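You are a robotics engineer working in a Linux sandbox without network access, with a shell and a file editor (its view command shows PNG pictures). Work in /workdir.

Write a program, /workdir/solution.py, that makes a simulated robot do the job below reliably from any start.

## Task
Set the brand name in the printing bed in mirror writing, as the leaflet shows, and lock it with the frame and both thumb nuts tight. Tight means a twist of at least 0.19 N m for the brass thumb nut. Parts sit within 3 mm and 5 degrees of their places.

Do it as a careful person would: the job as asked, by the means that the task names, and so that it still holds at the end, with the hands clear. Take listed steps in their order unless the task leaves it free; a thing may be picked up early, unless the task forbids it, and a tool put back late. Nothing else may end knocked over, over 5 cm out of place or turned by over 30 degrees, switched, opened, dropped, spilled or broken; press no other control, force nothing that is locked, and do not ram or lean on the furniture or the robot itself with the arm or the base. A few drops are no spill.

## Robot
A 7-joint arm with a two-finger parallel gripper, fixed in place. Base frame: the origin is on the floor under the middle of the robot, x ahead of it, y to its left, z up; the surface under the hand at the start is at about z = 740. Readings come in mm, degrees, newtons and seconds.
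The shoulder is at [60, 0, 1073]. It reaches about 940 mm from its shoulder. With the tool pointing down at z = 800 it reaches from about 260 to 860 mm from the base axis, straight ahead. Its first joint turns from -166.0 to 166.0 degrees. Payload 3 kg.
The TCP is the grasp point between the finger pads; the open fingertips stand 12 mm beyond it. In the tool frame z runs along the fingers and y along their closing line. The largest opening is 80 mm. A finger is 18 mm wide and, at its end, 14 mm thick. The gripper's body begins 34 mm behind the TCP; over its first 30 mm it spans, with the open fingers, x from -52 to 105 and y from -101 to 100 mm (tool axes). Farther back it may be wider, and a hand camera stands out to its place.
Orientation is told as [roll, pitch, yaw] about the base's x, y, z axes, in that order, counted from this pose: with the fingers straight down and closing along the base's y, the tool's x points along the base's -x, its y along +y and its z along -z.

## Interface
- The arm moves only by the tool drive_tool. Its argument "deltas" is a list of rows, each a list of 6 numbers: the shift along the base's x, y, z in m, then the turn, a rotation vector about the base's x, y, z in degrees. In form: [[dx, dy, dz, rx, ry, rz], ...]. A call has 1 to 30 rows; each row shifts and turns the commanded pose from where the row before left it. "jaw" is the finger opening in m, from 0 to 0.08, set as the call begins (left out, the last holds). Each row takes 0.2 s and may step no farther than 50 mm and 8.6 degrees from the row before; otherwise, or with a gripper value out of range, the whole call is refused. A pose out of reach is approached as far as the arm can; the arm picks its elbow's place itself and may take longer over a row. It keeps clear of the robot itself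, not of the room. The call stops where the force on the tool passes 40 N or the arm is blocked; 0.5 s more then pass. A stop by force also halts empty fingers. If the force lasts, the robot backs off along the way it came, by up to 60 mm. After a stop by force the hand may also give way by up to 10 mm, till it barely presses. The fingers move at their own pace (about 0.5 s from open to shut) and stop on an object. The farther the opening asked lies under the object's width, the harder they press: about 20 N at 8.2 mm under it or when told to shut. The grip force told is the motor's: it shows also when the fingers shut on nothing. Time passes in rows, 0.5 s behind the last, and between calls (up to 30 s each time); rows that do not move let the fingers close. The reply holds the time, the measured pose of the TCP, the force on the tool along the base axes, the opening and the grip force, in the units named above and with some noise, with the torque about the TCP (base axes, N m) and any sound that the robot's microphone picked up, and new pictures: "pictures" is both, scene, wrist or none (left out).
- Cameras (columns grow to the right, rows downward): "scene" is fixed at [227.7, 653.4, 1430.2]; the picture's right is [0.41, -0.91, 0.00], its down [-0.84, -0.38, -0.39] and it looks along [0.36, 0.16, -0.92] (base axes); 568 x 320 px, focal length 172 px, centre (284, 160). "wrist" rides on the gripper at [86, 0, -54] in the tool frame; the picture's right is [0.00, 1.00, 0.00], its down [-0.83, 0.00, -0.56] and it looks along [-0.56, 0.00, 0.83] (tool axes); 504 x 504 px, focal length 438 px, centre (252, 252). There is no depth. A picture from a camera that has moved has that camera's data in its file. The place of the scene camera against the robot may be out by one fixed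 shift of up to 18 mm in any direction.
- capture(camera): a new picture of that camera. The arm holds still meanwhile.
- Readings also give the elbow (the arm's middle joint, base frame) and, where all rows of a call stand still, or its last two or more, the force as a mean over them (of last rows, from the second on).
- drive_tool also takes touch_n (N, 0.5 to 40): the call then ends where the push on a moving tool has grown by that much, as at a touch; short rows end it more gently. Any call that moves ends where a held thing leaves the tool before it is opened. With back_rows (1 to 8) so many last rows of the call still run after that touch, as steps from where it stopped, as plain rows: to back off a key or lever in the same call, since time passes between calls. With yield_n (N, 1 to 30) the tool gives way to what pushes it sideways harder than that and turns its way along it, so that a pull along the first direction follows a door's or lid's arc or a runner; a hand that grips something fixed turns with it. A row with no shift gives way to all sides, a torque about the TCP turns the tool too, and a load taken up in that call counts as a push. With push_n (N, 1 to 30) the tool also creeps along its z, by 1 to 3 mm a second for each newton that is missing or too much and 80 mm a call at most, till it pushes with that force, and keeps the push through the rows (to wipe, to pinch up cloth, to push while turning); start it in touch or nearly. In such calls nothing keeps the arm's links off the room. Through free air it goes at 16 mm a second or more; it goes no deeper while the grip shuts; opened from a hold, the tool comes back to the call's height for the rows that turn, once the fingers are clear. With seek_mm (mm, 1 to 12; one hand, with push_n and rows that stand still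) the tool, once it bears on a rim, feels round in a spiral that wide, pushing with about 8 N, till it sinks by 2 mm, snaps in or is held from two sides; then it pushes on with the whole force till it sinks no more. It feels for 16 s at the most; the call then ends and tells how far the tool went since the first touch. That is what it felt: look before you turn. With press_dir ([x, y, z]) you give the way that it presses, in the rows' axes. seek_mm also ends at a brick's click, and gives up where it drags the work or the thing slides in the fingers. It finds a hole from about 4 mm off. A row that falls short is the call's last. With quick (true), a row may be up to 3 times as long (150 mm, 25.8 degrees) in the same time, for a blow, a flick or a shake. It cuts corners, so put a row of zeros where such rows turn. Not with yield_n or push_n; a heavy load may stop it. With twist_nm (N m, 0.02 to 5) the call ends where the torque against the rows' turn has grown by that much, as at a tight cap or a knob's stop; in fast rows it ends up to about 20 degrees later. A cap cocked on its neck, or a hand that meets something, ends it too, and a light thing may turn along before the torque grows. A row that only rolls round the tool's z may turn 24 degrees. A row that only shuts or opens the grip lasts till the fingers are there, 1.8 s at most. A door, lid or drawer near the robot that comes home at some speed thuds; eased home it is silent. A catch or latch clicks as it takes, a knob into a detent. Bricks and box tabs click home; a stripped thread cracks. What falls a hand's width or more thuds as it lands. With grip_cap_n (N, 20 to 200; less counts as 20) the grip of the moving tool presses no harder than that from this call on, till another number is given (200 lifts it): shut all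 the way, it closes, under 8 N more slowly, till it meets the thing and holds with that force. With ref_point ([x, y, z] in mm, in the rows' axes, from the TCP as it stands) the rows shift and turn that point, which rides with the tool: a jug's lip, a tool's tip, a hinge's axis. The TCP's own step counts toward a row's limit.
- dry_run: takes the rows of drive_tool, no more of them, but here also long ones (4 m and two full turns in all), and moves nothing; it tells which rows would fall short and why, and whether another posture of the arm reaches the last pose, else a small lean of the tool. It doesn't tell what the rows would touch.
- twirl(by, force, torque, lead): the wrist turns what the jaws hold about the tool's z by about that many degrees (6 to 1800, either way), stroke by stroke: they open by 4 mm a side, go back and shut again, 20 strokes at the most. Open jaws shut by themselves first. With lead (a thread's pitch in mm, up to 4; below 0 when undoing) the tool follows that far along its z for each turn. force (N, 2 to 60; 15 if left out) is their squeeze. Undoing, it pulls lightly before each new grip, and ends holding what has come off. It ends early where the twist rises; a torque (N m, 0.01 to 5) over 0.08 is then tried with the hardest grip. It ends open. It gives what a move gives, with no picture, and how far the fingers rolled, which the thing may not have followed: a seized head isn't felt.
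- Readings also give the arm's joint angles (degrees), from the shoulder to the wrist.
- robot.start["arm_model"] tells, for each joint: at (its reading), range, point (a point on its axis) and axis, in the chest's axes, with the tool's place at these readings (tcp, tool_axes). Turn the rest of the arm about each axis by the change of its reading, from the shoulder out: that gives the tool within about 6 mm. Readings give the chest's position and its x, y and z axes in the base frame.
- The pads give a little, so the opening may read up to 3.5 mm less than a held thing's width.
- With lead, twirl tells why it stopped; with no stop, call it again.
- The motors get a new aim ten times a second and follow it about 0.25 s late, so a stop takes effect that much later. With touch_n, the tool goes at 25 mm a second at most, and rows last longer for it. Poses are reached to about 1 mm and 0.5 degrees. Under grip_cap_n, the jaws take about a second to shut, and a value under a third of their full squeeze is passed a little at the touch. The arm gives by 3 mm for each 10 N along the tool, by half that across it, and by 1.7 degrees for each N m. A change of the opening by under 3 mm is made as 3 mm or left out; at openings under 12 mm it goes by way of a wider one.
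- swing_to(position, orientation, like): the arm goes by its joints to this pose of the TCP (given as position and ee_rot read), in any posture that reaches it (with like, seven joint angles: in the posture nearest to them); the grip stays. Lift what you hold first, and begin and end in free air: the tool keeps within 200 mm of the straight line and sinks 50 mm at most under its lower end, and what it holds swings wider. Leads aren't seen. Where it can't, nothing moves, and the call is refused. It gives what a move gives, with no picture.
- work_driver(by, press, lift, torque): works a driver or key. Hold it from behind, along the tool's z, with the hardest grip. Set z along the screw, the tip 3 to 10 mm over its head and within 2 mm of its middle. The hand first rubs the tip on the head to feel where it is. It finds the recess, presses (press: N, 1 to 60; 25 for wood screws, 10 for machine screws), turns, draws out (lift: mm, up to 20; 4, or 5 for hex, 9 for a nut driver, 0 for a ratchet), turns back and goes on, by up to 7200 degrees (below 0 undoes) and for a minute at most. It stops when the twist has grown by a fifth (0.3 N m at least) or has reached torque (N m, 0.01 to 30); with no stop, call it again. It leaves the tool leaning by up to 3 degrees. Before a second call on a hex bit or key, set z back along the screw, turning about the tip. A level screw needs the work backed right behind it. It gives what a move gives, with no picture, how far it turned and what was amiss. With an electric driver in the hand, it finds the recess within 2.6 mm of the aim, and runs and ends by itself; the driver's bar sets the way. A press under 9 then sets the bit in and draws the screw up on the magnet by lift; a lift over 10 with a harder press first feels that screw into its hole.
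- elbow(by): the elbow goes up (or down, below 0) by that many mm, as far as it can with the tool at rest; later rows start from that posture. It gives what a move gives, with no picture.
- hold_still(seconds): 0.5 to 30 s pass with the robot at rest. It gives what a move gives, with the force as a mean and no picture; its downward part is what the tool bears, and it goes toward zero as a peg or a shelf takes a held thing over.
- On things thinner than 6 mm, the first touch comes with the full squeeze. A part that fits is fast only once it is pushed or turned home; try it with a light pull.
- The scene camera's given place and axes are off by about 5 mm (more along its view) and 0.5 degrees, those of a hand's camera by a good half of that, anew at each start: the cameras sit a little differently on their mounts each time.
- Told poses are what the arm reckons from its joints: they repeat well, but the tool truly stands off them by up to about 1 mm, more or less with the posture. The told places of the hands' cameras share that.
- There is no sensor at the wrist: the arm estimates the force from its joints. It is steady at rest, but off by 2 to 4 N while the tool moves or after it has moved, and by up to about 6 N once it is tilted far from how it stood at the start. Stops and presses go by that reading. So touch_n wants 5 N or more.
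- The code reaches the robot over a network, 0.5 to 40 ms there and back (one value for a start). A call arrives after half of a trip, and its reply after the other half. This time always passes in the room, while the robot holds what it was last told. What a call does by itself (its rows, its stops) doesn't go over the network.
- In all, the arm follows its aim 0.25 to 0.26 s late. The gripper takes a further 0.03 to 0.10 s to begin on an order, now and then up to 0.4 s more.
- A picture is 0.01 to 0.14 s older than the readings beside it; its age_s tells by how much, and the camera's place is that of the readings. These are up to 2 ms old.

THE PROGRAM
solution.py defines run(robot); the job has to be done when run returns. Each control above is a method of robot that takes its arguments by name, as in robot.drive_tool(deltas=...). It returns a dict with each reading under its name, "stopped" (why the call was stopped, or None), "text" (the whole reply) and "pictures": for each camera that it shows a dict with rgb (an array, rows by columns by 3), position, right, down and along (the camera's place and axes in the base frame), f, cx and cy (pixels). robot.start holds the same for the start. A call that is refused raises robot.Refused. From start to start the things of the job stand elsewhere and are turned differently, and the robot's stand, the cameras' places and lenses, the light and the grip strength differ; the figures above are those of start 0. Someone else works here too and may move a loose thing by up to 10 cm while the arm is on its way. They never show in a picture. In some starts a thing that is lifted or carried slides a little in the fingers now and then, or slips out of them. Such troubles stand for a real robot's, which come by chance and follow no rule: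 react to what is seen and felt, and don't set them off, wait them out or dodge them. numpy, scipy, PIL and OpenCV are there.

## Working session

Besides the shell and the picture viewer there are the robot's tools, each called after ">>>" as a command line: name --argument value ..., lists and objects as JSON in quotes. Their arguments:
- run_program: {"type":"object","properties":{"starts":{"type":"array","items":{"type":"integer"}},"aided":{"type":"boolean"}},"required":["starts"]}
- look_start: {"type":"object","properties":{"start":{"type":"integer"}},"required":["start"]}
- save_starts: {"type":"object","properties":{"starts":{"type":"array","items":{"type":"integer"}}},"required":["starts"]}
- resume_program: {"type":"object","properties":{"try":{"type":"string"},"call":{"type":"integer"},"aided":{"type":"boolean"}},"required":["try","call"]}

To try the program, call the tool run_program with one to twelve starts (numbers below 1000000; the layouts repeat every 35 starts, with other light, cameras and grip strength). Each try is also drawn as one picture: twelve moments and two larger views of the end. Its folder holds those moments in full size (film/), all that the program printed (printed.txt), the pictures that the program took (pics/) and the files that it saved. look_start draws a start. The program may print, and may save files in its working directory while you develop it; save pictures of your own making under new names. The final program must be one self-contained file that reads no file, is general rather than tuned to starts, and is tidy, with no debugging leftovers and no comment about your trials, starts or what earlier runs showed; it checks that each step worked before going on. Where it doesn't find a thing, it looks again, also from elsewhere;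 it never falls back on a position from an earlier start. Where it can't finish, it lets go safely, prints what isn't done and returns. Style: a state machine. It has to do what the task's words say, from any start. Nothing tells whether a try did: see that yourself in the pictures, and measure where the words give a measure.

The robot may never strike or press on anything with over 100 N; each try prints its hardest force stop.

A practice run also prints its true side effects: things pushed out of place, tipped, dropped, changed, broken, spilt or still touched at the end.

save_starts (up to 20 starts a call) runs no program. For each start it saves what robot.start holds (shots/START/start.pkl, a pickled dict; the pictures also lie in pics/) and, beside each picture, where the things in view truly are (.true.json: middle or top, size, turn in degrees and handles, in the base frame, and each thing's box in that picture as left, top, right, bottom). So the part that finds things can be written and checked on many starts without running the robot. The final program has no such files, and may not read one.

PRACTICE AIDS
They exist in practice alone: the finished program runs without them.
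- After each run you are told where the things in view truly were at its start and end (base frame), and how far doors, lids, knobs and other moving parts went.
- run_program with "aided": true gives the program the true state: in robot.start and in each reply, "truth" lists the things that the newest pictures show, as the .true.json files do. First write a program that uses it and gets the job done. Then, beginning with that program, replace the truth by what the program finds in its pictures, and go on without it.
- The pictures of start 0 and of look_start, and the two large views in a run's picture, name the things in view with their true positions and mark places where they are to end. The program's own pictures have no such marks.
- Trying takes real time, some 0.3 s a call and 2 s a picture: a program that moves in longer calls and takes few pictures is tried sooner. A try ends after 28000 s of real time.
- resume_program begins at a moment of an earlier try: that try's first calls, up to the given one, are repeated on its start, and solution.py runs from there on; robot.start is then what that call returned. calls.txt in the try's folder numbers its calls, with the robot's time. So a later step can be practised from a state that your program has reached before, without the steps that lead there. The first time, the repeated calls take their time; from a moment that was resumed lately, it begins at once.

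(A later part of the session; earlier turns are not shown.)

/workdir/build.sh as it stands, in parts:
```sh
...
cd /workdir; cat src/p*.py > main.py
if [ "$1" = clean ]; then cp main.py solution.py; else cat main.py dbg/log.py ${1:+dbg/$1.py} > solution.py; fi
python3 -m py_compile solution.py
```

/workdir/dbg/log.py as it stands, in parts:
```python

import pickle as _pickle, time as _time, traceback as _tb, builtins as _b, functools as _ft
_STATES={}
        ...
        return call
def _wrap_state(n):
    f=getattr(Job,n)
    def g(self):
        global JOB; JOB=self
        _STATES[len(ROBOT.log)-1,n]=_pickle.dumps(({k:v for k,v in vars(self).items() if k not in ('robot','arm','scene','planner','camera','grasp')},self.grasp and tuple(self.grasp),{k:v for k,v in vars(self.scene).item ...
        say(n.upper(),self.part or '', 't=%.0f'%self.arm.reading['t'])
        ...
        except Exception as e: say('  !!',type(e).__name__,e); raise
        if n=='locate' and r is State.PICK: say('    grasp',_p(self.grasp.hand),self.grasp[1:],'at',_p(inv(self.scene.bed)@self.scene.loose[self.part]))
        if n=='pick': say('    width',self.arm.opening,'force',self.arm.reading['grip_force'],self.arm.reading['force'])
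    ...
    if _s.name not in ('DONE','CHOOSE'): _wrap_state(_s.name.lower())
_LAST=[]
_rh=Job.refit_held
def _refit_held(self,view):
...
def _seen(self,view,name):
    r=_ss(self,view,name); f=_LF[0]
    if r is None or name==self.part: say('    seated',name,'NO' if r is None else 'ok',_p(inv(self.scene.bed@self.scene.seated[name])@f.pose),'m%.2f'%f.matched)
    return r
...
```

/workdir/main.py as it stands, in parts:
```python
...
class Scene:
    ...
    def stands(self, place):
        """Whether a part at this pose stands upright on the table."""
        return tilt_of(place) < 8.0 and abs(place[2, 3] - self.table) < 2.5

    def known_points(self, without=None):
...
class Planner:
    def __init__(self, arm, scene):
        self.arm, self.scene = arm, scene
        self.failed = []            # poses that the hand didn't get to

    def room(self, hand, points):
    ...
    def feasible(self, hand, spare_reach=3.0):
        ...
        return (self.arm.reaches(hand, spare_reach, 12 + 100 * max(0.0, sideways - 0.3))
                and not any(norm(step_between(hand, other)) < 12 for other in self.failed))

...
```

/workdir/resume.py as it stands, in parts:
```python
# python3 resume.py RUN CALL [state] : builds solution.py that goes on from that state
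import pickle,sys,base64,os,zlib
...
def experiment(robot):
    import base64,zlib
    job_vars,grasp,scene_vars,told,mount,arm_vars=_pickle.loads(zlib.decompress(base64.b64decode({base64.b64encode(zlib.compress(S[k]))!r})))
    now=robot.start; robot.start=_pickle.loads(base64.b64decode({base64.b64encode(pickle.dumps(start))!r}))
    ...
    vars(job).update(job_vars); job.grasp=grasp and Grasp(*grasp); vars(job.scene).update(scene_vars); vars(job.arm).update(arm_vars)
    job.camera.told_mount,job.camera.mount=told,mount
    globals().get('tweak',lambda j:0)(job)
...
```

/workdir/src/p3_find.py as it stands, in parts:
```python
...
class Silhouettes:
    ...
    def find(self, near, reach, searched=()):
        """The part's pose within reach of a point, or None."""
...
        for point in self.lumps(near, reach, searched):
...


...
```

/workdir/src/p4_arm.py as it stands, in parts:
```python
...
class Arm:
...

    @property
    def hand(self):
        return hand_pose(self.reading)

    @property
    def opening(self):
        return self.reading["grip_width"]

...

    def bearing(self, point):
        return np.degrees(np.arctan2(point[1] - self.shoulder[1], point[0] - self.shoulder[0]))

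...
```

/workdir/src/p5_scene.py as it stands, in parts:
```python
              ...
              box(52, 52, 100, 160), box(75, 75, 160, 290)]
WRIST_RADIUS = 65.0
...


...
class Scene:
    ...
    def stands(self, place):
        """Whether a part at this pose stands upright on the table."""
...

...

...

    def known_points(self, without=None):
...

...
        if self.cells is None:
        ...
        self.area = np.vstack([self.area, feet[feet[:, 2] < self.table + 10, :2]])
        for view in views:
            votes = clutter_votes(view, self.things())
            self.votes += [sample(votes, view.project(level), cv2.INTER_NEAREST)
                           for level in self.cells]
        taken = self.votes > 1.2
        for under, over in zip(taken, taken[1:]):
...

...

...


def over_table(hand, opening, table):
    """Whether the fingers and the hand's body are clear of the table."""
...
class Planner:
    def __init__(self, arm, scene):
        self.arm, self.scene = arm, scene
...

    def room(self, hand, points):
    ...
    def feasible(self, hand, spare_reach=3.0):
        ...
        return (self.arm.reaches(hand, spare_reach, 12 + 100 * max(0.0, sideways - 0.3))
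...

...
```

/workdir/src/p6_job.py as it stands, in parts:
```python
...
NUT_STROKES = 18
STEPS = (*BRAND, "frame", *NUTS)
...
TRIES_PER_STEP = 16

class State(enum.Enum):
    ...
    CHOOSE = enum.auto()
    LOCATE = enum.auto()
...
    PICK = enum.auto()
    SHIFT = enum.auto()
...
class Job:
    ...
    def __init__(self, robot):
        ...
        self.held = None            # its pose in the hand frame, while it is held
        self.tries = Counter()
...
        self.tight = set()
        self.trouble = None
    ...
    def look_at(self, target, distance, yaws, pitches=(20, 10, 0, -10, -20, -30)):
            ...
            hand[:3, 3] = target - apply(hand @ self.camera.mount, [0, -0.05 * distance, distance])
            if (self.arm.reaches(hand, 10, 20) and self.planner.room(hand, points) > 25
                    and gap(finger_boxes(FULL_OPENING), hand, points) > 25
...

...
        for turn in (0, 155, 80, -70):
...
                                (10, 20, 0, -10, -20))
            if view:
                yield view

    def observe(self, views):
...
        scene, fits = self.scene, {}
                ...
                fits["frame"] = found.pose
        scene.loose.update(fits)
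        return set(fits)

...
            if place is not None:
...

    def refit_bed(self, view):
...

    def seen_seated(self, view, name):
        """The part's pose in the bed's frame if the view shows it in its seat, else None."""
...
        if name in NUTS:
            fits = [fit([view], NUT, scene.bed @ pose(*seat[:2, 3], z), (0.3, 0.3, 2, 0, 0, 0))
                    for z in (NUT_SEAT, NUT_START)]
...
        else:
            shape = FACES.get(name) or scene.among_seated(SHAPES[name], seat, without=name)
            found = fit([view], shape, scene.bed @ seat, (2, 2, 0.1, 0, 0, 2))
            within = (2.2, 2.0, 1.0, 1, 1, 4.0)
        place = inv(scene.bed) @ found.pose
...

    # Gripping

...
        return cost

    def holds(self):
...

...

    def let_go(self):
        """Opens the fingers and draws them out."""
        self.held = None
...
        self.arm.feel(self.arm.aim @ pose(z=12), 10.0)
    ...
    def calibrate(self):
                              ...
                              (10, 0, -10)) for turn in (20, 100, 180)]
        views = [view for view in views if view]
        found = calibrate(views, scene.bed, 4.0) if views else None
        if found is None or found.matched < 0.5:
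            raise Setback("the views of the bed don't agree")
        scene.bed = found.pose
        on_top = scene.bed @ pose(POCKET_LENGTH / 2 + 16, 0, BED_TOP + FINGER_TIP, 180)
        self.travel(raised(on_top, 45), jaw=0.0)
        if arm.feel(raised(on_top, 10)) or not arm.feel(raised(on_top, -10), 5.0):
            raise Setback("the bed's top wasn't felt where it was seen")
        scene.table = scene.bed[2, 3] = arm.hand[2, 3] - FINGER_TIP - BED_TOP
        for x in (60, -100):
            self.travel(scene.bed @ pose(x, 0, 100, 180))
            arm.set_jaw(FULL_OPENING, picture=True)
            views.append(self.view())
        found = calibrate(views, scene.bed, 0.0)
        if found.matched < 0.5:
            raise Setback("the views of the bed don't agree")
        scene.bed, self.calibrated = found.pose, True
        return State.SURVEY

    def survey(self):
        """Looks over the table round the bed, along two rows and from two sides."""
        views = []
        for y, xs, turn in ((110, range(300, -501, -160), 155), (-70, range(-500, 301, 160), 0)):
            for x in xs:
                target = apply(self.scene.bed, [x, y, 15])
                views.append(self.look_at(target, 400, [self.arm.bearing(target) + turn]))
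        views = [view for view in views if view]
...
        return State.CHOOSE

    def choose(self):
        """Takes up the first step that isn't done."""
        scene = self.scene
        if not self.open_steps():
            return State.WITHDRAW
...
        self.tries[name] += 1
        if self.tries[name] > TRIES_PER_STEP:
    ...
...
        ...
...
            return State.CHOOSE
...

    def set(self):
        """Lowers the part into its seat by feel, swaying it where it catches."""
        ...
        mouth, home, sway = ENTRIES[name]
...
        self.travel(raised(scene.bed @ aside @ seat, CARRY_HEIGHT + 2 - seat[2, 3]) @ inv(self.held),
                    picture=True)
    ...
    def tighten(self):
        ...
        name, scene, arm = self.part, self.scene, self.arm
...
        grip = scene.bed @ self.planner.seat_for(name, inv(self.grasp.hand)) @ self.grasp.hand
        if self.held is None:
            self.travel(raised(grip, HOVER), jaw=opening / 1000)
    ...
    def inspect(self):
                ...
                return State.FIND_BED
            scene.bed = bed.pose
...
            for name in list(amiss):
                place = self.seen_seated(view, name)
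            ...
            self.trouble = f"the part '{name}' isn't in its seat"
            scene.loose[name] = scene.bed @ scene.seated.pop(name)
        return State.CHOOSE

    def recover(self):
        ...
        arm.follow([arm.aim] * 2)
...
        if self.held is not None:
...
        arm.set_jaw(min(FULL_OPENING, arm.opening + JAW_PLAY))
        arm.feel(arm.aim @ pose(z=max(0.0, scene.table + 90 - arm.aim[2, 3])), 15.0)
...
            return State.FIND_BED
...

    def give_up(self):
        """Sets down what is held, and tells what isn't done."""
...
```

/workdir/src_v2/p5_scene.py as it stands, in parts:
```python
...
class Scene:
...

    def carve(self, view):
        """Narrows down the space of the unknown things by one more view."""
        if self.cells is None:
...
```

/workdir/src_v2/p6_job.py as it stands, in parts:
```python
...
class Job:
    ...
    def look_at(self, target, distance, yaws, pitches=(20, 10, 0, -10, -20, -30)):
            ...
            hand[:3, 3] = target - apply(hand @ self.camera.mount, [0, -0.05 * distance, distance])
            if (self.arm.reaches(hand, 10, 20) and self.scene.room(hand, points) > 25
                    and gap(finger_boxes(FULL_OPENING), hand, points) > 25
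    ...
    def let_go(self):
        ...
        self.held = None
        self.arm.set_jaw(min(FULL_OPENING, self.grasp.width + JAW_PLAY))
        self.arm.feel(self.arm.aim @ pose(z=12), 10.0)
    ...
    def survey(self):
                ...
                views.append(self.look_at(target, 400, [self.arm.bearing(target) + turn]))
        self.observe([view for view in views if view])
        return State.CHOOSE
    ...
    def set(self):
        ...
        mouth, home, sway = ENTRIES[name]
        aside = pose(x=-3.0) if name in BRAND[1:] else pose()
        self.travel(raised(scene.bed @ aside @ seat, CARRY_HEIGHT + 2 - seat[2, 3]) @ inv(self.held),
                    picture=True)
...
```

```bash
cd /workdir; python3 - <<'EOF'
import re
p='src/p6_job.py'; s=open(p).read()
def rep(a,b):
    global s
    assert s.count(a)==1,(s.count(a),a); s=s.replace(a,b)
def between(a,b,new):
    global s
    i=s.index(a); j=s.index(b,i); s=s[:i]+new+s[j:]
rep("    LOCATE = enum.auto()\n","    LOCATE = enum.auto()\n    SEARCH = enum.auto()\n")
rep("        self.tries = Counter()\n","        self.tries = Counter()\n        self.searched = []          # points where it was sought in vain\n")
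rep("self.scene.room(hand, points) > 25","self.planner.room(hand, points) > 25")
rep('''    def observe(self, views):
        """Notes the loose parts that the views show; gives their names."""''','''    def views_round(self, place, distance):
        """Views of this place from up to four sides, each taken when it is asked for."""
        target = place[:3, 3] + [0, 0, 15]
        for turn in (0, 155, 80, -70):
            view = self.look_at(target, distance, [self.arm.bearing(target) + turn],
                                (10, 20, 0, -10, -20))
            if view:
                yield view

    def observe(self, views):
        """Notes the frame and the standing parts that the views show; gives their names."""''')
rep('''        scene.loose.update(fits)
        for view in views:
            scene.carve(view)
        return set(fits)
''','''        scene.loose.update(fits)
        return set(fits)

    def observe_anyhow(self, views, near, reach, searched=()):
        """Notes the part where it doesn't stand on the table; gives whether it was found."""
        name, scene = self.part, self.scene
        scene.loose.pop(name, None)
        if name != "frame":
            finder = Silhouettes(views, SHAPES[name], scene.things(), scene.table)
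            place = finder.find(near, reach, searched)
            if place is not None:
                scene.loose[name] = scene.stood_up(place) if scene.stands(place) else place
        return name in scene.loose
''')
between("    def seen_seated(self","    def let_go(self",'''    def seen_seated(self, view, name):
        """The part's pose in the bed's frame if the view shows it in its seat, else None."""
        scene, seat = self.scene, seats_of(name)[0]
        if name in NUTS:
            fits = [fit([view], NUT, scene.bed @ pose(*seat[:2, 3], z), (0.3, 0.3, 2, 0, 0, 0))
                    for z in (NUT_SEAT, NUT_START)]
            found, within = max(fits, key=lambda each: each.matched), (1.5, 1.5, 8.0, 1, 1, 1)
        else:
            shape = FACES.get(name) or scene.among_seated(SHAPES[name], seat, without=name)
            found = fit([view], shape, scene.bed @ seat, (2, 2, 0.1, 0, 0, 2))
            within = (2.2, 2.0, 1.0, 1, 1, 4.0)
        place = inv(scene.bed) @ found.pose
        seated = found.matched > 0.55 and (abs(step_between(seat, place)) < within).all()
        return place if seated else None

    # Gripping

    def plan_grasp(self):
        """Chooses the grasp for the part as it lies; gives its cost."""
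        name, scene = self.part, self.scene
        if any(cover in scene.seated for cover in COVERS[name]):
            raise Setback(f"the part '{name}' is out of place under a later one")
        grasps = list(moving_grasps(name))
        if name == "frame" or tilt_of(scene.loose[name]) < UPRIGHT:
            grasps += setting_grasps(name)
        self.grasp, cost = self.planner.best_grasp(name, scene.loose[name], grasps)
        return cost

    def holds(self):
        return self.grasp.width - 5.0 < self.arm.opening < self.grasp.opening - JAW_PLAY + 2.5

    def lift(self, **options):
        """Raises the held part to the height at which it is carried."""
        arm = self.arm
        bottom = lowest(SHAPES[self.part].boxes, arm.aim @ self.held) - self.scene.table
        return arm.move(raised(arm.aim, max(CARRY_HEIGHT + 5 - bottom, 20.0)), step=15.0, **options)

''')
rep("self.arm.set_jaw(min(FULL_OPENING, self.grasp.width + JAW_PLAY))","self.arm.set_jaw(self.grasp.opening)")
between("        self.observe([view for view in views if view])","    def set(self)",'''        views = [view for view in views if view]
        if self.part not in self.observe(views) and self.part is not None:
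            self.observe_anyhow(views, apply(self.scene.bed, [-100, 0, 0]), 560, self.searched)
        self.scene.carve(views)
        return State.CHOOSE

    def choose(self):
        """Takes up the first step that isn't done."""
        scene = self.scene
        if not self.open_steps():
            return State.WITHDRAW
        name = self.part = self.open_steps()[0]
        self.tries[name] += 1
        if self.tries[name] > TRIES_PER_STEP:
            return State.GIVE_UP
        if name in scene.seated:
            return State.TIGHTEN
        if name not in scene.loose:
            self.tries[name] += 2
            self.trouble = f"the part '{name}' wasn't found"
            return State.SURVEY
        return State.LOCATE if scene.stands(scene.loose[name]) else State.SEARCH

    def locate(self):
        """Looks at the part, from further sides while it isn't seen or is hard to get at."""
        name, scene, seen = self.part, self.scene, False
        for view in self.views_round(scene.loose[name], 380 if name == "frame" else 280):
            seen |= name in self.observe([view])
            if seen:
                scene.carve([view])
                if self.plan_grasp() < 30:
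                    break
        return State.PICK if seen else State.SEARCH

    def search(self):
        """Looks from all sides for a part that may have fallen, and may lie anyhow."""
        name, scene = self.part, self.scene
        near = scene.loose[name][:3, 3]
        views = list(self.views_round(scene.loose[name], 380 if name == "frame" else 340))
        if any(self.seen_seated(view, name) is not None for view in views):
            scene.seat(name)
            return State.CHOOSE
        seen = name in self.observe(views) and fit(
            views, SHAPES[name], scene.loose[name], (1, 1, 0.1, 0, 0, 1)).matched > 0.5
        if not seen and not self.observe_anyhow(views, near, 180):
            self.searched.append(near)
            return State.CHOOSE
        self.searched.clear()
        scene.carve(views)
        if seen and scene.stands(scene.loose[name]):
            return State.INSPECT
        self.plan_grasp()
        return State.PICK

    def pick(self):
        """Comes down on the part by feel, grips and lifts it."""
        name, scene, arm, grasp = self.part, self.scene, self.arm, self.grasp
        if grasp is None:
            raise Setback(f"the part '{name}' can't be reached")
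        place = scene.loose[name]
        self.planner.tried.append(place @ grasp.hand)
        self.travel(place @ grasp.hand @ pose(z=HOVER), picture=True, jaw=grasp.opening / 1000)
        if grasp.sets or name == "frame" or scene.stands(place):
            spread = ((2, 2, 1, 1, 0.3, 0.5) if name == "frame" else
                      (2, 2, 0.1, 0, 0, 2) if scene.stands(place) else (2, 2, 1, 1, 1, 2))
            place, matched, _ = fit([self.view()], SHAPES[name], place, spread)
            if matched < 0.5:
                raise Setback(f"the part '{name}' isn't where it was")
        hand = place @ grasp.hand
        arm.move(hand @ pose(z=HOVER - 10))
        arm.feel(hand @ pose(z=-grasp.sink), 7.0)
        if step_between(hand, arm.hand)[2] > 2.5:
            raise Setback(f"the hand met something over the part '{name}'")
        arm.set_jaw(0.0)
        if not self.holds():
            raise Setback(f"the part '{name}' wasn't gripped")
        x, _, z, _, pitch, _ = step_between(arm.hand, hand)
        self.held = pose(x, 0, z, 0, pitch) @ inv(squared(grasp.hand))
        del scene.loose[name]
        if not self.lift(picture=grasp.sets):
            raise Setback(f"the part '{name}' wasn't lifted")
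        if not grasp.sets:
            return State.SHIFT
        self.refit_held(self.view())
        return State.SET

    def shift(self):
        """Puts the part down, as upright as may be, where it can be taken afresh."""
        name, scene, arm = self.part, self.scene, self.arm
        place = self.planner.free_place(name, self.held, self.grasp.opening)
        if place is None:
            raise Setback(f"there is no free place for the part '{name}'")
        hand = place @ inv(self.held)
        self.planner.tried.append(hand)
        self.travel(raised(hand, CARRY_HEIGHT + 5))
        arm.feel(raised(hand, -6), 7.0)
        if arm.empty or arm.hand[2, 3] > hand[2, 3] + 9:
            raise Setback(f"the part '{name}' wasn't put down")
        scene.loose[name] = scene.stood_up(place)
        self.let_go()
        return State.INSPECT

''')
rep("        aside = pose(x=-3.0) if name in BRAND[1:] else pose()\n",
"        last_in_row = name in BRAND[1:] and STEPS[STEPS.index(name) + 1] not in scene.seated\n        aside = pose(x=-3.0 if last_in_row else 0.0)\n")
rep("        scene.seated[name] = seat\n        if name in NUTS:\n","        scene.seat(name)\n        if name in NUTS:\n            self.tight.discard(name)\n")
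rep('''        self.grasp = Grasp(pose(z=FINGER_TIP + 4), 2 * NUT_RADIUS, 0, True)
        grip = scene.bed @ self.planner.seat_for(name, inv(self.grasp.hand)) @ self.grasp.hand
        opening = self.grasp.width + JAW_PLAY
''','''        opening = 2 * NUT_RADIUS + JAW_PLAY
        self.grasp = Grasp(pose(z=FINGER_TIP + 4), 2 * NUT_RADIUS, opening, 0, True)
        grip = scene.bed @ self.planner.seat_for(name, inv(self.grasp.hand)) @ self.grasp.hand
''')
rep("            scene.bed = bed.pose\n","            scene.bed = bed.pose\n            scene.carve([view])\n")
rep("            scene.loose[name] = scene.bed @ scene.seated.pop(name)\n            self.tight.discard(name)\n","            scene.loose[name] = scene.bed @ scene.seated.pop(name)\n")
between("        if self.held is not None and not self.holds():","    def give_up(self)",'''        if self.held is not None and arm.empty:
            scene.loose[name], self.held = scene.stood_up(arm.hand @ self.held), None
        if self.held is not None:
            self.lift(touch_n=15.0)
            again = self.grasp.sets and self.holds() and self.tries[name] % 3 == 2
            return State.SET if again else State.SHIFT
        arm.set_jaw(min(FULL_OPENING, arm.opening + JAW_PLAY))
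        arm.feel(arm.aim @ pose(z=max(0.0, scene.table + 90 - arm.aim[2, 3])), 15.0)
        if not self.calibrated:
            return State.FIND_BED
        return State.SEARCH if name in scene.loose else State.INSPECT

''')
rep('STEPS = (*BRAND, "frame", *NUTS)\n','STEPS = (*BRAND, "frame", *NUTS)\nCOVERS = {**dict.fromkeys(BRAND, ("frame",)), "frame": NUTS, **dict.fromkeys(NUTS, ())}\n')
open(p,'w').write(s)

p='src/p5_scene.py'; s=open(p).read()
rep("WRIST_RADIUS = 65.0\n","WRIST_RADIUS = 65.0\nUPRIGHT = 8.0                   # a part that leans less counts as upright\n")
rep('''        return tilt_of(place) < 8.0 and abs(place[2, 3] - self.table) < 2.5
''','''        return tilt_of(place) < UPRIGHT and abs(place[2, 3] - self.table) < 2.5

    def stood_up(self, place):
        return pose(*place[:2, 3], self.table, yaw_of(place))

    def seat(self, name):
        self.loose.pop(name, None)
        self.seated[name] = seats_of(name)[0]
''')
rep('''    def carve(self, view):
        """Narrows down the space of the unknown things by one more view."""''','''    def carve(self, views):
        """Narrows down the space of the unknown things by further views."""''')
rep('''        votes = clutter_votes(view, self.things())
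        self.votes += [sample(votes, view.project(level), cv2.INTER_NEAREST) for level in self.cells]
''','''        for view in views:
            votes = clutter_votes(view, self.things())
            self.votes += [sample(votes, view.project(level), cv2.INTER_NEAREST)
                           for level in self.cells]
''')
rep("        self.failed = []            # poses that the hand didn't get to\n","        self.tried = []             # poses to take or to put down a part; none is tried thrice\n")
rep("and not any(norm(step_between(hand, other)) < 12 for other in self.failed))","and sum(apart(hand, other) < 12 and norm(step_between(hand, other)) < 12\n                        for other in self.tried) < 2)")
rep('''def over_table(hand, opening, table):''','''def squared(hand):
    """The hand's pose in a part's frame once the shut fingers have turned the part straight."""
    return pose(yaw=45 - (np.degrees(np.arctan2(hand[1, 1], hand[0, 1])) + 45) % 90) @ hand


def over_table(hand, opening, table):''')
open(p,'w').write(s)

p='src/p4_arm.py'; s=open(p).read()
rep('''    def bearing(self''','''    @property
    def empty(self):
        """Whether the fingers have shut on nothing."""
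        return self.opening < 5.0

    def bearing(self''')
open(p,'w').write(s)

p='src/p3_find.py'; s=open(p).read()
rep("found, best = None, 0.5","found, best = None, 0.55")
open(p,'w').write(s)
EOF
sed -i 's/for v in d\[.views.\]+d\[.all.\]\[-15:-12\]: sc.carve(v)/sc.carve(d["views"]+d["all"][-15:-12])/' data.py; tail -3 data.py; cat t_plan.py; cat t_sil.py | head -50; cat dbg/collect.py | head -5
```

```text
    sc.loose={l:f.pose for l,f in best.items()}; sc.loose.update(zip(NUTS,nuts)); sc.loose['frame']=find_frame(d['views'],sc.table).pose
    sc.carve(d["views"]+d["all"][-15:-12])
    return sc
from data import *
import time,sys
def desc(g):
    r=Rotation.from_matrix(g.hand[:3,:3]).as_euler('xyz',degrees=True)
    return f"{'SET' if g.sets else 'shift'} w{g.width:.0f} xy{g.hand[0,3]:.0f},{g.hand[1,3]:.0f} rpy{r[0]:.0f},{r[1]:.0f},{r[2]:.0f}"
for run in SURVEYS:
    d=survey(run); sc=scene_of(d); pl=Planner(d['arm'],sc); out=[]; t0=time.time()
    for n in [*BRAND,'frame',*NUTS]:
        P=sc.loose[n]; G=pl.ranked_grasps(n,P)
        if not G: out.append(f'{n}:NONE')
        else:
            c,g=G[0]
            if c>8 or not g.sets:
                o=f'{n}:{c:.0f} {desc(g)}'
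                if not g.sets:
                    d['arm'].aim=raised(P@g.hand,60); t=time.time()
                    F=pl.free_place(n,inv(g.hand),g.width+JAW_PLAY)
                    o+=' -> '+('NOWHERE' if F is None else f'{apart(F,P):.0f}mm {wrap(yaw_of(F)-yaw_of(P)):.0f}deg')+f' {time.time()-t:.1f}s'
                out.append(o)
        sc.seated[n]=seats_of(n)[0]; del sc.loose[n]
    print(run[4:],f'{time.time()-t0:.0f}s',' | '.join(out))
from ov import *
import time
def scene_at(run,call):
    S=pickle.load(open(f'runs/{run}/states.pkl','rb')); k=max(k for k in S if k[0]<=call); jv,g,sv,_,_,_=pickle.loads(S[k]); sc=Scene(740); vars(sc).update(sv); return sc,jv
def sil(view,shape,P,size=75):
    im=cv2.resize(np.clip(view.rgb,0,255).astype(np.uint8),None,fx=3,fy=3,interpolation=cv2.INTER_CUBIC)
    f=lambda p:np.int32((view.project(apply(P,p))+.5)*3)
    for s in shape.solids: cv2.polylines(im,[cv2.convexHull(f(s))],True,(0,255,255),1)
    for g in shape.glyph[len(shape.glyph)//2:]: cv2.polylines(im,[f(g)],True,(0,0,255),1)
    c=f([0,0,12]); im=cv2.copyMakeBorder(im,*[2*size]*4,0); c=np.clip(c,0,1511); return im[c[1]:c[1]+4*size,c[0]:c[0]+4*size][::-1,::-1].copy()
def pp(M): return '('+' '.join('%.1f'%v for v in M[:3,3])+' | '+' '.join('%.1f'%v for v in Rotation.from_matrix(M[:3,:3]).as_euler('xyz',degrees=True))+')'
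if __name__=='__main__':
  ims=[]
  for run,name,a in (('017_start19','R',77),('017_start27','A',53),('017_start32','M',44),('017_start34','C',141)):
    log,cam,bed=opened(run); sc,jv=scene_at(run,a)
    V=[View(log[i][2],cam) for i in range(a+1,a+5) if 'wrist' in log[i][2]['pictures']]
    hint=sc.loose[name]; t=time.time()
    S=Silhouettes(V,SHAPES[name],sc.things(without=name),sc.table); P=S.find(hint[:3,3],150)
    tr=[t_ for i in range(a,a+5) for t_ in log[i][2].get('truth',[]) if t_['name']==f'letter {name.lower()} block'][-1]
    print(run,len(V),'%.1fs'%(time.time()-t),pp(P@S.middle),'tilt %.0f like %.2f'%(tilt_of(P),S.likeness(P)),tr['centre'],tr['yaw'],tr['tilt'],'hint',pp(hint),[np.round(x).tolist() for x in S.lumps(hint[:3,3],150)])
    ims+=[sil(v,SHAPES[name],P) for v in V]+[np.zeros((300,300,3),np.uint8)]*(4-len(V))
  grid(ims,4)
def experiment(robot):
    arm=Arm(robot); cam=Camera(robot.start); sc=Scene(740.)
    def look(target,dist,yaws,pitches,tag):
        obs=sc.obstacles()
        for pitch,yaw in itertools.product(pitches,yaws):
```

```bash
cd /workdir; python3 - <<'EOF'
p='dbg/log.py'; s=open(p).read()
def rep(a,b):
    global s
    assert s.count(a)==1,(s.count(a),a); s=s.replace(a,b)
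rep("import pickle as _pickle,","import zlib as _zlib, pickle as _pickle,")
rep("{k:v for k,v in vars(self.arm).items() if k not in ('robot','reading')}))","{k:v for k,v in vars(self.arm).items() if k not in ('robot','reading')},_votes(self.scene),self.planner.tried))")
rep("def _wrap_state(n):","""def _votes(sc):
    return None if sc.cells is None else (sc.cells[0,0,0].copy(),sc.votes.shape,_zlib.compress(np.int8(np.clip(np.round(sc.votes*2),-120,120)).tobytes(),3))
def _unvotes(sc,v):
    if v is None: return
    steps=np.arange(0,1401.,5); g=np.meshgrid(steps,sc.LEVELS-4,steps); sc.cells=v[0]+np.stack([g[0],g[2],g[1]],-1)
    sc.votes=np.frombuffer(_zlib.decompress(v[2]),np.int8).reshape(v[1])/2.
def _wrap_state(n):""")
rep("        if n=='locate' and r is State.PICK: say('    grasp',_p(self.grasp.hand),self.grasp[1:],'at',_p(inv(self.scene.bed)@self.scene.loose[self.part]))",
"        if n in ('locate','search') and self.part in self.scene.loose: say('    at',_p(inv(self.scene.bed)@self.scene.loose[self.part]),*(('grasp',_p(self.grasp.hand),self.grasp[1:],'cost %.0f'%_COST[0]) if r is State.PICK and self.grasp else ()),_true(self))\n        if n=='shift': say('    to',_p(inv(self.scene.bed)@self.scene.loose[self.part]),_true(self))")
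rep("_LAST=[]\n","""_LAST=[]; _COST=[0]
def _true(job):
    name=job.part; key=f'letter {name.lower()} block' if name in BRAND else 'frame' if name=='frame' else 'nut'
    for _,_,r in ROBOT.log[::-1]:
        T=[t for t in r.get('truth',[]) if key in t['name']]
        if T: return 'TRUE '+' '.join(str((np.round(apply(inv(job.scene.bed),t['centre']),1).tolist(),round(wrap(t['yaw']-yaw_of(job.scene.bed))),t.get('tilt'))) for t in T)
    return ''
_pg=Job.plan_grasp
def _plan(self):
    _COST[0]=_pg(self); return _COST[0]
Job.plan_grasp=_plan
_sf=Silhouettes.find
def _find(self,*a):
    r=_sf(self,*a); say('    silhouette',len(self.views),None if r is None else 'like %.2f tilt %.0f'%(self.likeness(r),tilt_of(r))); return r
Silhouettes.find=_find
""")
rep("    if r is None or name==self.part: say('    seated',name,'NO' if r is None else 'ok',_p(inv(self.scene.bed@self.scene.seated[name])@f.pose),'m%.2f'%f.matched)",
"    if (r is None)==(name in self.scene.seated) or r is not None and name==self.part: say('    seated',name,'NO' if r is None else 'ok',_p(inv(self.scene.bed@seats_of(name)[0])@f.pose),'m%.2f'%f.matched)")
open(p,'w').write(s)
p='resume.py'; s=open(p).read()
rep("job_vars,grasp,scene_vars,told,mount,arm_vars=","job_vars,grasp,scene_vars,told,mount,arm_vars,votes,tried=")
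rep("    job.camera.told_mount","    _unvotes(job.scene,votes); job.planner.tried=tried\n    job.camera.told_mount")
open(p,'w').write(s)
EOF
./build.sh; cat > t_plan.py <<'EOF'
from data import *
import time,sys
def desc(g):
    r=Rotation.from_matrix(g.hand[:3,:3]).as_euler('xyz',degrees=True)
    return f"{'SET' if g.sets else 'shift'} w{g.width:.0f} o{g.opening:.0f} xyz{g.hand[0,3]:.0f},{g.hand[1,3]:.0f},{g.hand[2,3]:.0f} rpy{r[0]:.0f},{r[1]:.0f},{r[2]:.0f}"
for run in [r for r in SURVEYS if len(sys.argv)<2 or r.split('start')[1] in sys.argv[1:]]:
    d=survey(run); sc=scene_of(d); pl=Planner(d['arm'],sc); out=[]; t0=time.time()
    for n in [*BRAND,'frame',*NUTS]:
        P=sc.loose[n]; g,c=pl.best_grasp(n,P,[*moving_grasps(n),*setting_grasps(n)])
        if not g: out.append(f'{n}:NONE')
        elif c>8 or not g.sets:
                o=f'{n}:{c:.0f} {desc(g)}'
                if not g.sets:
                    d['arm'].aim=raised(P@g.hand,60); t=time.time()
                    F=pl.free_place(n,inv(squared(g.hand)),g.opening)
                    o+=' -> '+('NOWHERE' if F is None else f'{apart(F,P):.0f}mm {wrap(yaw_of(F)-yaw_of(P)):.0f}deg tilt{tilt_of(F):.0f}')+f' {time.time()-t:.1f}s'
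                out.append(o)
        sc.seat(n)
    print(run[4:],f'{time.time()-t0:.0f}s',' | '.join(out),flush=True)
EOF
timeout 560 python3 t_plan.py
```

```text
start0 5s T:38 shift w21 o42 xyz1,6,30 rpy0,-30,-102 -> 223mm -39deg tilt0 1.2s | frame:8 SET w56 o68 xyz28,-0,13 rpy0,0,180
start27 8s T:29 shift w36 o48 xyz3,0,27 rpy0,30,0 -> 167mm -17deg tilt0 1.1s | frame:150 shift w54 o66 xyz-119,5,15 rpy0,20,90 -> NOWHERE 3.7s
start18 4s C:22 shift w22 o34 xyz-0,-2,27 rpy0,-8,90 -> 167mm 80deg tilt0 1.2s
start19 9s R:20 shift w23 o35 xyz0,0,13 rpy0,0,-90 -> 88mm 42deg tilt0 1.0s | C:20 shift w22 o34 xyz0,0,13 rpy0,0,-90 -> 98mm 43deg tilt0 1.2s | frame:26 shift w54 o66 xyz119,-5,15 rpy0,-20,90 -> NOWHERE 3.9s
start21 4s T:20 shift w21 o33 xyz0,0,22 rpy0,0,-90 -> 72mm 54deg tilt0 1.1s
start25 5s T:28 shift w21 o33 xyz-0,-6,20 rpy0,30,-90 -> 92mm -45deg tilt0 1.0s
start26 10s R:20 shift w23 o35 xyz0,0,13 rpy0,0,-90 -> 89mm 73deg tilt0 1.1s | I:21 shift w13 o25 xyz0,0,13 rpy0,0,-90 -> 63mm 0deg tilt0 1.0s | frame:21 shift w54 o66 xyz119,0,13 rpy0,0,90 -> 500mm 47deg tilt0 4.1s
start30 6s A:12 SET w36 o48 xyz0,0,27 rpy0,0,180 | frame:25 shift w54 o66 xyz119,2,14 rpy-0,10,90 -> NOWHERE 3.6s
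start32 9s A:10 SET w36 o48 xyz0,0,27 rpy0,0,180 | T:32 shift w21 o33 xyz0,0,27 rpy0,0,90 -> 80mm -45deg tilt0 1.1s | frame:21 shift w54 o66 xyz119,0,13 rpy0,0,90 -> NOWHERE 3.7s | first nut:38 shift w25 o37 xyz-2,-7,16 rpy0,38,-105 -> 150mm -65deg tilt0 1.1s
start33 11s A:21 shift w26 o38 xyz0,0,13 rpy0,0,-90 -> 72mm -4deg tilt0 1.2s | R:20 shift w36 o48 xyz0,0,24 rpy0,0,0 -> 94mm -26deg tilt0 1.2s | C:26 shift w22 o34 xyz0,4,26 rpy0,-15,-90 -> 94mm 96deg tilt0 1.2s | frame:25 shift w54 o66 xyz119,-2,14 rpy0,-10,90 -> 257mm -20deg tilt0 3.1s | second nut:27 shift w25 o37 xyz1,0,13 rpy0,7,0 -> 91mm 55deg tilt0 1.3s
start34 7s A:70 shift w36 o66 xyz-5,-2,31 rpy-0,-30,24 -> 82mm -4deg tilt0 1.1s
start4 11s A:20 shift w26 o38 xyz0,0,13 rpy0,0,-90 -> 74mm 30deg tilt0 1.2s | R:20 shift w23 o35 xyz0,0,13 rpy0,0,-90 -> 76mm 38deg tilt0 1.1s | C:26 shift w36 o48 xyz3,-0,27 rpy0,-22,180 -> 66mm -5deg tilt0 1.0s | frame:28 shift w54 o66 xyz-119,-5,15 rpy0,-20,90 -> 213mm 101deg tilt0 3.4s | second nut:27 shift w25 o37 xyz-1,-1,13 rpy0,-7,45 -> 72mm -45deg tilt0 1.0s
start6 9s A:27 shift w26 o38 xyz0,3,16 rpy0,-22,-90 -> 450mm -29deg tilt0 1.3s | frame:35 shift w54 o66 xyz-119,-5,15 rpy0,20,-90 -> NOWHERE 4.4s
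start9 9s M:23 shift w36 o48 xyz1,-0,28 rpy0,-7,180 -> 170mm -41deg tilt0 1.2s | R:16 SET w36 o48 xyz-0,0,27 rpy0,0,0 | frame:25 shift w54 o66 xyz-119,-2,14 rpy0,-10,90 -> NOWHERE 3.9s
```

```bash
cd /workdir
for r in 9 30 19 4 6 0; do echo == $r; grep -A3 -E "LOCATE frame" runs/017_start$r/say.txt | head -8; done
cat > t_fr.py <<'EOF'
from data import *
from t_sil import pp
import time,sys
for run in [r for r in SURVEYS if len(sys.argv)<2 or r.split('start')[1] in sys.argv[1:]]:
    d=survey(run); sc=scene_of(d); pl=Planner(d['arm'],sc); arm=d['arm']
    for n in BRAND: sc.seat(n)
    P=sc.loose['frame']; print(run,pp(inv(sc.bed)@P),'set cost',pl.best_grasp('frame',P,setting_grasps('frame'))[1])
    known=sc.known_points('frame')
    for g,c in list(setting_grasps('frame'))[::4]:
        h=P@g.hand
        print('   over',over_table(h,g.opening,sc.table),'%.1f %.1f'%(lowest(finger_boxes(g.opening),h)-sc.table,lowest(HAND_BOXES,h)-sc.table),'feas',pl.feasible(h),'%.0f %.0f'%(arm.spare_reach(h),arm.spare_roll(h)),'seat',pl.seat_for('frame',inv(g.hand)) is not None,'room %.1f %.1f'%(pl.room(h,known),pl.room(h,sc.clutter)),'fing %.1f %.1f'%(gap(finger_boxes(g.opening),h,known),gap(finger_boxes(g.opening),h,sc.clutter)))
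EOF
python3 t_fr.py 27 19 26 30 32 33 4 6 9
```

```text
== 9
[161] LOCATE frame t=341
[165]     grasp (-119.1 -2.4 14.4 | 0.0 -10.0 90.0) (53.8, 7, False) at (133.0 134.1 7.5 | -17.8 -0.2 4.6)
[165] PICK frame t=360
[170]     held (-1.0 -118.9 -7.7 | -9.8 -0.2 -90.2) change (-0.1 0.2 0.1 | -0.2 -0.3 -0.2) m0.67 s0.27
--
[176] LOCATE frame t=388
[177]     grasp (-16.0 0.0 13.0 | 0.0 0.0 0.0) (56.0, 4, True) at (-180.5 199.6 -0.4 | -1.4 -0.3 29.9)
[177] PICK frame t=391
== 30
[156] LOCATE frame t=325
[157]     grasp (-119.1 -2.4 14.4 | 0.0 10.0 -90.0) (53.8, 7, False) at (163.1 87.3 9.4 | -17.2 -0.0 179.3)
[157] PICK frame t=327
[162]     held (1.6 118.6 -8.8 | -10.5 0.2 90.1) change (0.7 -0.4 -0.2 | -0.2 -0.9 0.1) m0.64 s0.24
--
[168] LOCATE frame t=349
[169]     grasp (-16.0 0.0 13.0 | 0.0 0.0 0.0) (56.0, 4, True) at (180.2 80.5 8.7 | -11.7 -0.3 179.0)
[169] PICK frame t=352
== 19
== 4
[221] LOCATE frame t=458
[222]     grasp (-119.1 5.2 15.4 | 0.0 -20.0 -90.0) (53.8, 7, False) at (-3.0 125.0 14.1 | 29.4 -0.1 179.5)
[222] PICK frame t=460
[227]     held (1.5 119.1 -9.3 | 18.3 -0.2 90.0) change (0.3 -0.0 -0.5 | 0.2 -1.8 -0.0) m0.78 s0.28
== 6
[167] LOCATE frame t=367
[168]     grasp (-119.1 -5.2 15.4 | 0.0 20.0 -90.0) (53.8, 7, False) at (-149.9 109.9 8.8 | -17.5 0.3 172.4)
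[168] PICK frame t=370
[173]     held (2.2 118.6 -9.9 | -21.3 0.1 89.7) change (0.9 -0.5 0.1 | -0.1 -1.3 -0.3) m0.65 s0.27
--
[200] LOCATE frame t=438
[201]     grasp (119.1 2.4 14.4 | -0.0 10.0 90.0) (53.8, 7, False) at (-159.6 78.0 6.1 | 8.8 -0.6 2.0)
[201] PICK frame t=444
== 0
[160] LOCATE frame t=348
[161]     grasp (-28.0 0.0 13.0 | 0.0 0.0 0.0) (56.0, 4, True) at (-268.6 121.6 0.5 | 0.4 -0.0 178.1)
[161] PICK frame t=351
[164]     stop: touch [276.1, 756.3, 753.0] [-1.6, 2.5, 2.0] 67.4 
010_start27 (-145.9 133.2 10.5 | 1.5 4.5 -170.2) set cost 250.0
   over True 10.7 51.8 feas False -59 133 seat True room 30.0 30.0 fing 30.0 0.0
   over True 8.3 47.0 feas False -67 12 seat True room 30.0 30.0 fing 30.0 19.8
011_start19 (-26.9 166.1 8.5 | -17.8 -0.1 4.4) set cost 250.0
   over False -5.2 22.4 feas False -68 17 seat True room 0.0 30.0 fing 1.7 13.6
   over False -5.2 22.4 feas False -62 129 seat True room 0.0 30.0 fing 0.6 15.3
011_start26 (-216.6 163.1 9.9 | -0.9 -3.5 -6.7) set cost 250.0
   over True 8.6 49.0 feas False -40 -13 seat True room 0.8 30.0 fing 30.0 30.0
   over True 10.6 53.0 feas False -19 160 seat True room 0.8 30.0 fing 24.4 30.0
011_start30 (163.0 87.3 9.9 | 18.5 -0.2 -0.6) set cost 250.0
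   over False -4.5 22.1 feas True 198 23 seat True room 0.0 30.0 fing 0.0 23.5
   over False -4.4 22.2 feas True 200 121 seat True room 0.0 30.0 fing 17.2 30.0
011_start32 (-63.6 157.4 14.2 | -0.1 -0.2 -0.9) set cost 250.0
   over True 15.0 60.8 feas False -5 12 seat True room 0.0 17.1 fing 20.0 0.0
   over True 15.1 60.9 feas True 4 134 seat True room 0.0 17.2 fing 22.9 0.0
011_start33 (-89.7 161.0 7.8 | -17.7 -0.1 0.3) set cost 250.0
   over False -5.9 21.7 feas False -34 12 seat True room 0.0 30.0 fing 0.0 0.0
   over False -5.8 21.8 feas False -25 134 seat True room 0.0 30.0 fing 0.0 9.6
011_start4 (-2.9 125.2 13.9 | -28.9 0.2 -0.8) set cost 250.0
   over False -8.4 6.1 feas False -21 16 seat True room 1.3 30.0 fing 30.0 13.5
   over False -8.5 6.0 feas False -15 129 seat True room 0.0 30.0 fing 30.0 13.2
011_start6 (-150.5 110.1 8.3 | 17.9 -0.1 -7.4) set cost 250.0
   over False -5.6 21.8 feas False 62 -14 seat True room 0.0 30.0 fing 15.9 6.4
   over False -5.5 21.9 feas True 83 164 seat True room 0.0 30.0 fing 3.1 1.3
011_start9 (132.9 134.9 8.3 | -17.2 0.1 4.7) set cost 250.0
   over False -4.9 23.3 feas False -36 59 seat True room 0.0 30.0 fing 30.0 6.5
   over False -5.0 23.2 feas False -52 87 seat True room 0.0 30.0 fing 30.0 28.9
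```

```bash
cd /workdir; cat > t_fp.py <<'EOF'
from data import *
from t_sil import pp
import time,sys
def draw_map(sc,arm,extra=()):
    W,H,k=700,420,0.62
    def px(p): q=apply(inv(sc.bed),p); return np.int32(np.c_[q[...,0].ravel()*k+400,230-q[...,1].ravel()*k]) 
    im=np.full((H,W,3),60,np.uint8)
    for u in px(sc.cells[0][sc.votes[0]<-50]): cv2.circle(im,tuple(map(int,u)),2,(150,150,150),-1)
    for u in px(sc.clutter): cv2.circle(im,tuple(map(int,u)),1,(0,0,255),-1)
    for s,P in sc.things(): cv2.polylines(im,[cv2.convexHull(px(apply(P,corners(s.boxes))))],True,(0,255,255),1)
    cv2.polylines(im,[cv2.convexHull(px(np.c_[sc.area,np.full(len(sc.area),sc.table)]))],True,(0,255,0),1)
    c=px(arm.shoulder[None])[0]; cv2.circle(im,tuple(map(int,c)),int(790*k),(255,100,0),1); cv2.circle(im,tuple(map(int,c)),int(300*k),(255,100,0),1)
    for s,P in extra: cv2.polylines(im,[cv2.convexHull(px(apply(P,corners(s.boxes))))],True,(255,0,255),2)
    return im
if __name__=='__main__':
  ims=[]
  for run in [r for r in SURVEYS if len(sys.argv)<2 or r.split('start')[1] in sys.argv[1:]]:
    d=survey(run); sc=scene_of(d); pl=Planner(d['arm'],sc); arm=d['arm']
    for n in BRAND: sc.seat(n)
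    P=sc.loose['frame']; g,c=pl.best_grasp('frame',P,[*moving_grasps('frame')]); arm.aim=raised(P@g.hand,60); t=time.time()
    F=pl.free_place('frame',inv(g.hand),g.opening); print(run,time.time()-t,F is not None and pp(inv(sc.bed)@F))
    im=draw_map(sc,arm,[] if F is None else [(SHAPES['frame'],F)]); cv2.putText(im,run,(5,20),0,.7,(255,255,255),2); ims.append(im)
  ims+=[ims[0]*0]*(len(ims)%2)
  cv2.imwrite('v/a.png',np.vstack([np.hstack(ims[i:i+2]) for i in range(0,len(ims),2)]))
EOF
python3 t_fp.py 27 19 30 32 6 9
```

```text
010_start27 3.8101701736450195 False
011_start19 3.756618022918701 False
011_start30 3.782609462738037 False
011_start32 3.5583691596984863 False
011_start6 4.214901924133301 False
011_start9 3.7338552474975586 False
```

View /workdir/v/a.png

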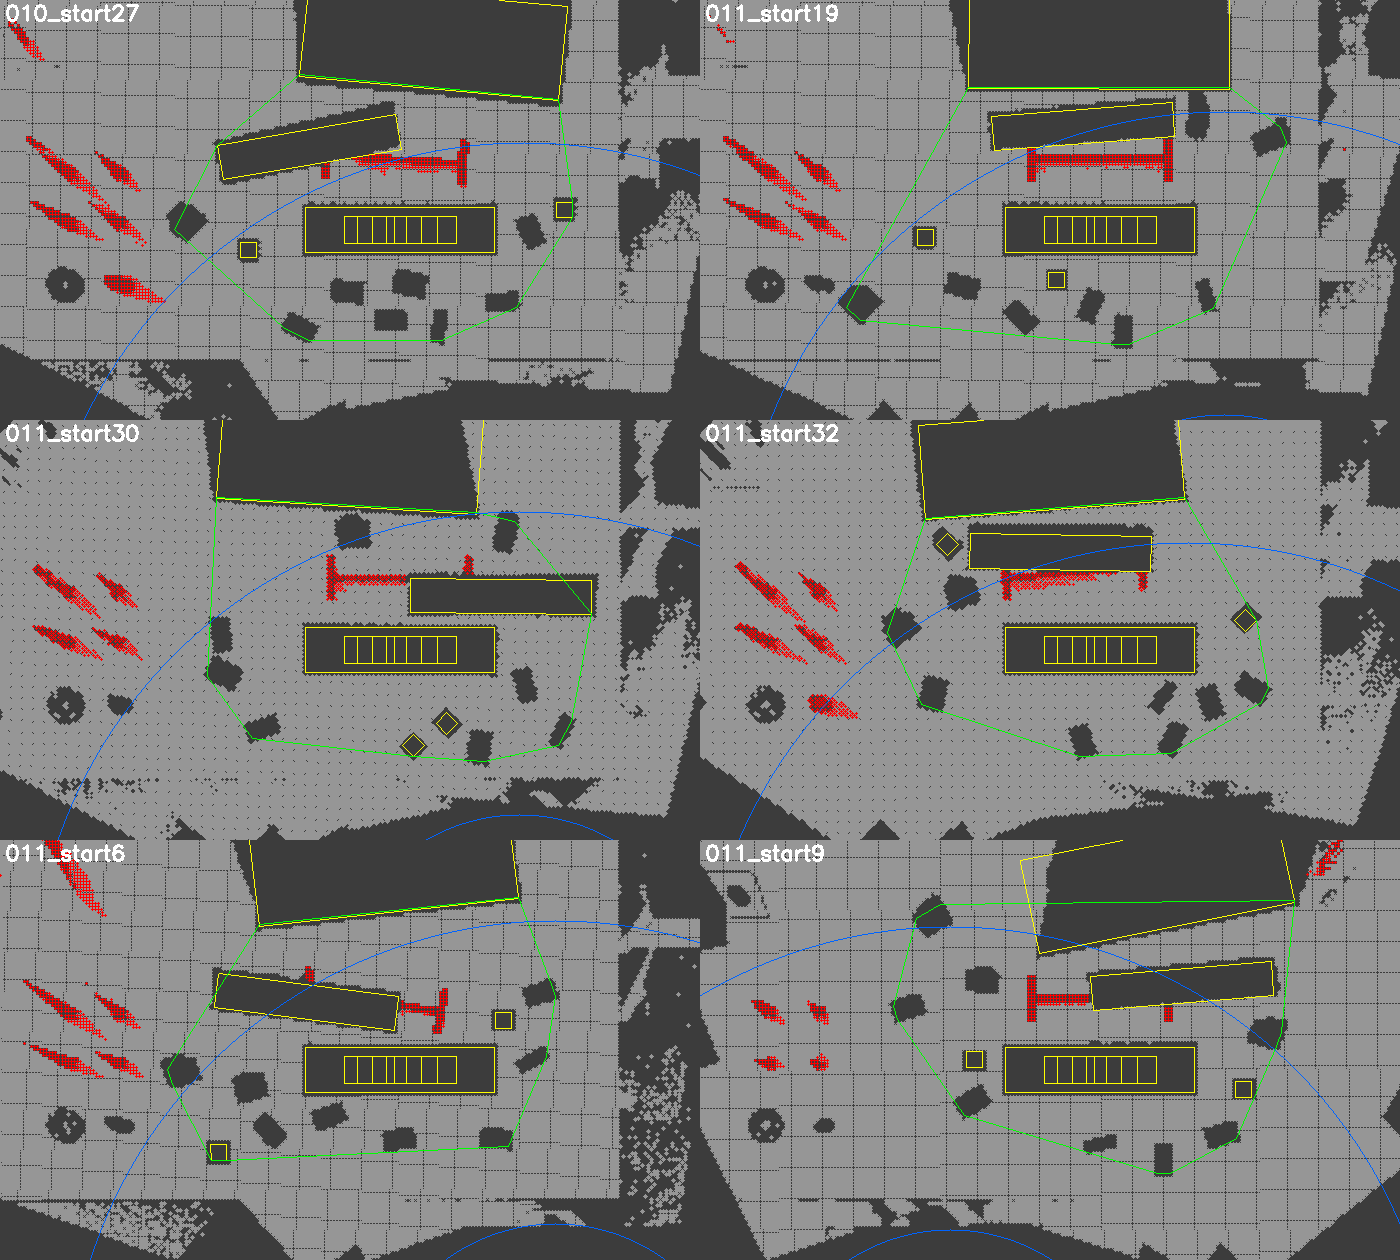

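```bash
cd /workdir; python3 - <<'EOF'
def rep(a,b):
    global s
    assert s.count(a)==1,(s.count(a),a); s=s.replace(a,b)
p='src/p5_scene.py'; s=open(p).read()
rep('''    def seat(self, name):''','''    def take(self, name):
        """Notes that the part is lifted; the table is bare where it stood."""
        place = self.loose.pop(name)
        if self.stands(place):
            half = SHAPES[name].outline.max(0)[:2] + 18.0
            under = (abs(apply(inv(place), self.cells[0])[..., :2]) < half).all(-1)
            self.votes[0][under & (self.votes[0] <= 0)] = -100

    def seat(self, name):''')
open(p,'w').write(s)
p='src/p6_job.py'; s=open(p).read()
rep("        del scene.loose[name]\n        if not self.lift","        scene.take(name)\n        if not self.lift")
open(p,'w').write(s)
EOF
./build.sh; sed -i 's/for n in BRAND: sc.seat(n)/for n in BRAND: sc.take(n); sc.seat(n)/' t_fp.py; sed -i 's/        sc.seat(n)/        sc.take(n); sc.seat(n)/' t_plan.py; python3 t_fp.py 27 19 30 32 6 9 26 4
```

```text
010_start27 1.4840829372406006 (-140.0 -120.0 0.0 | 0.0 0.0 180.0)
011_start19 1.7442128658294678 (-220.0 -120.0 0.0 | 0.0 0.0 -20.0)
011_start26 1.2967140674591064 (-220.0 -100.0 0.0 | 0.0 0.0 -0.0)
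011_start30 1.9657189846038818 (-180.0 -100.0 0.0 | 0.0 0.0 -0.0)
011_start32 2.3933801651000977 (20.0 -140.0 0.0 | 0.0 0.0 0.0)
011_start4 1.536346435546875 (220.0 0.0 0.0 | 0.0 0.0 80.0)
011_start6 1.7268941402435303 (-220.0 -80.0 0.0 | 0.0 0.0 140.0)
011_start9 1.9274368286132812 (-220.0 160.0 0.0 | 0.0 0.0 60.0)
```

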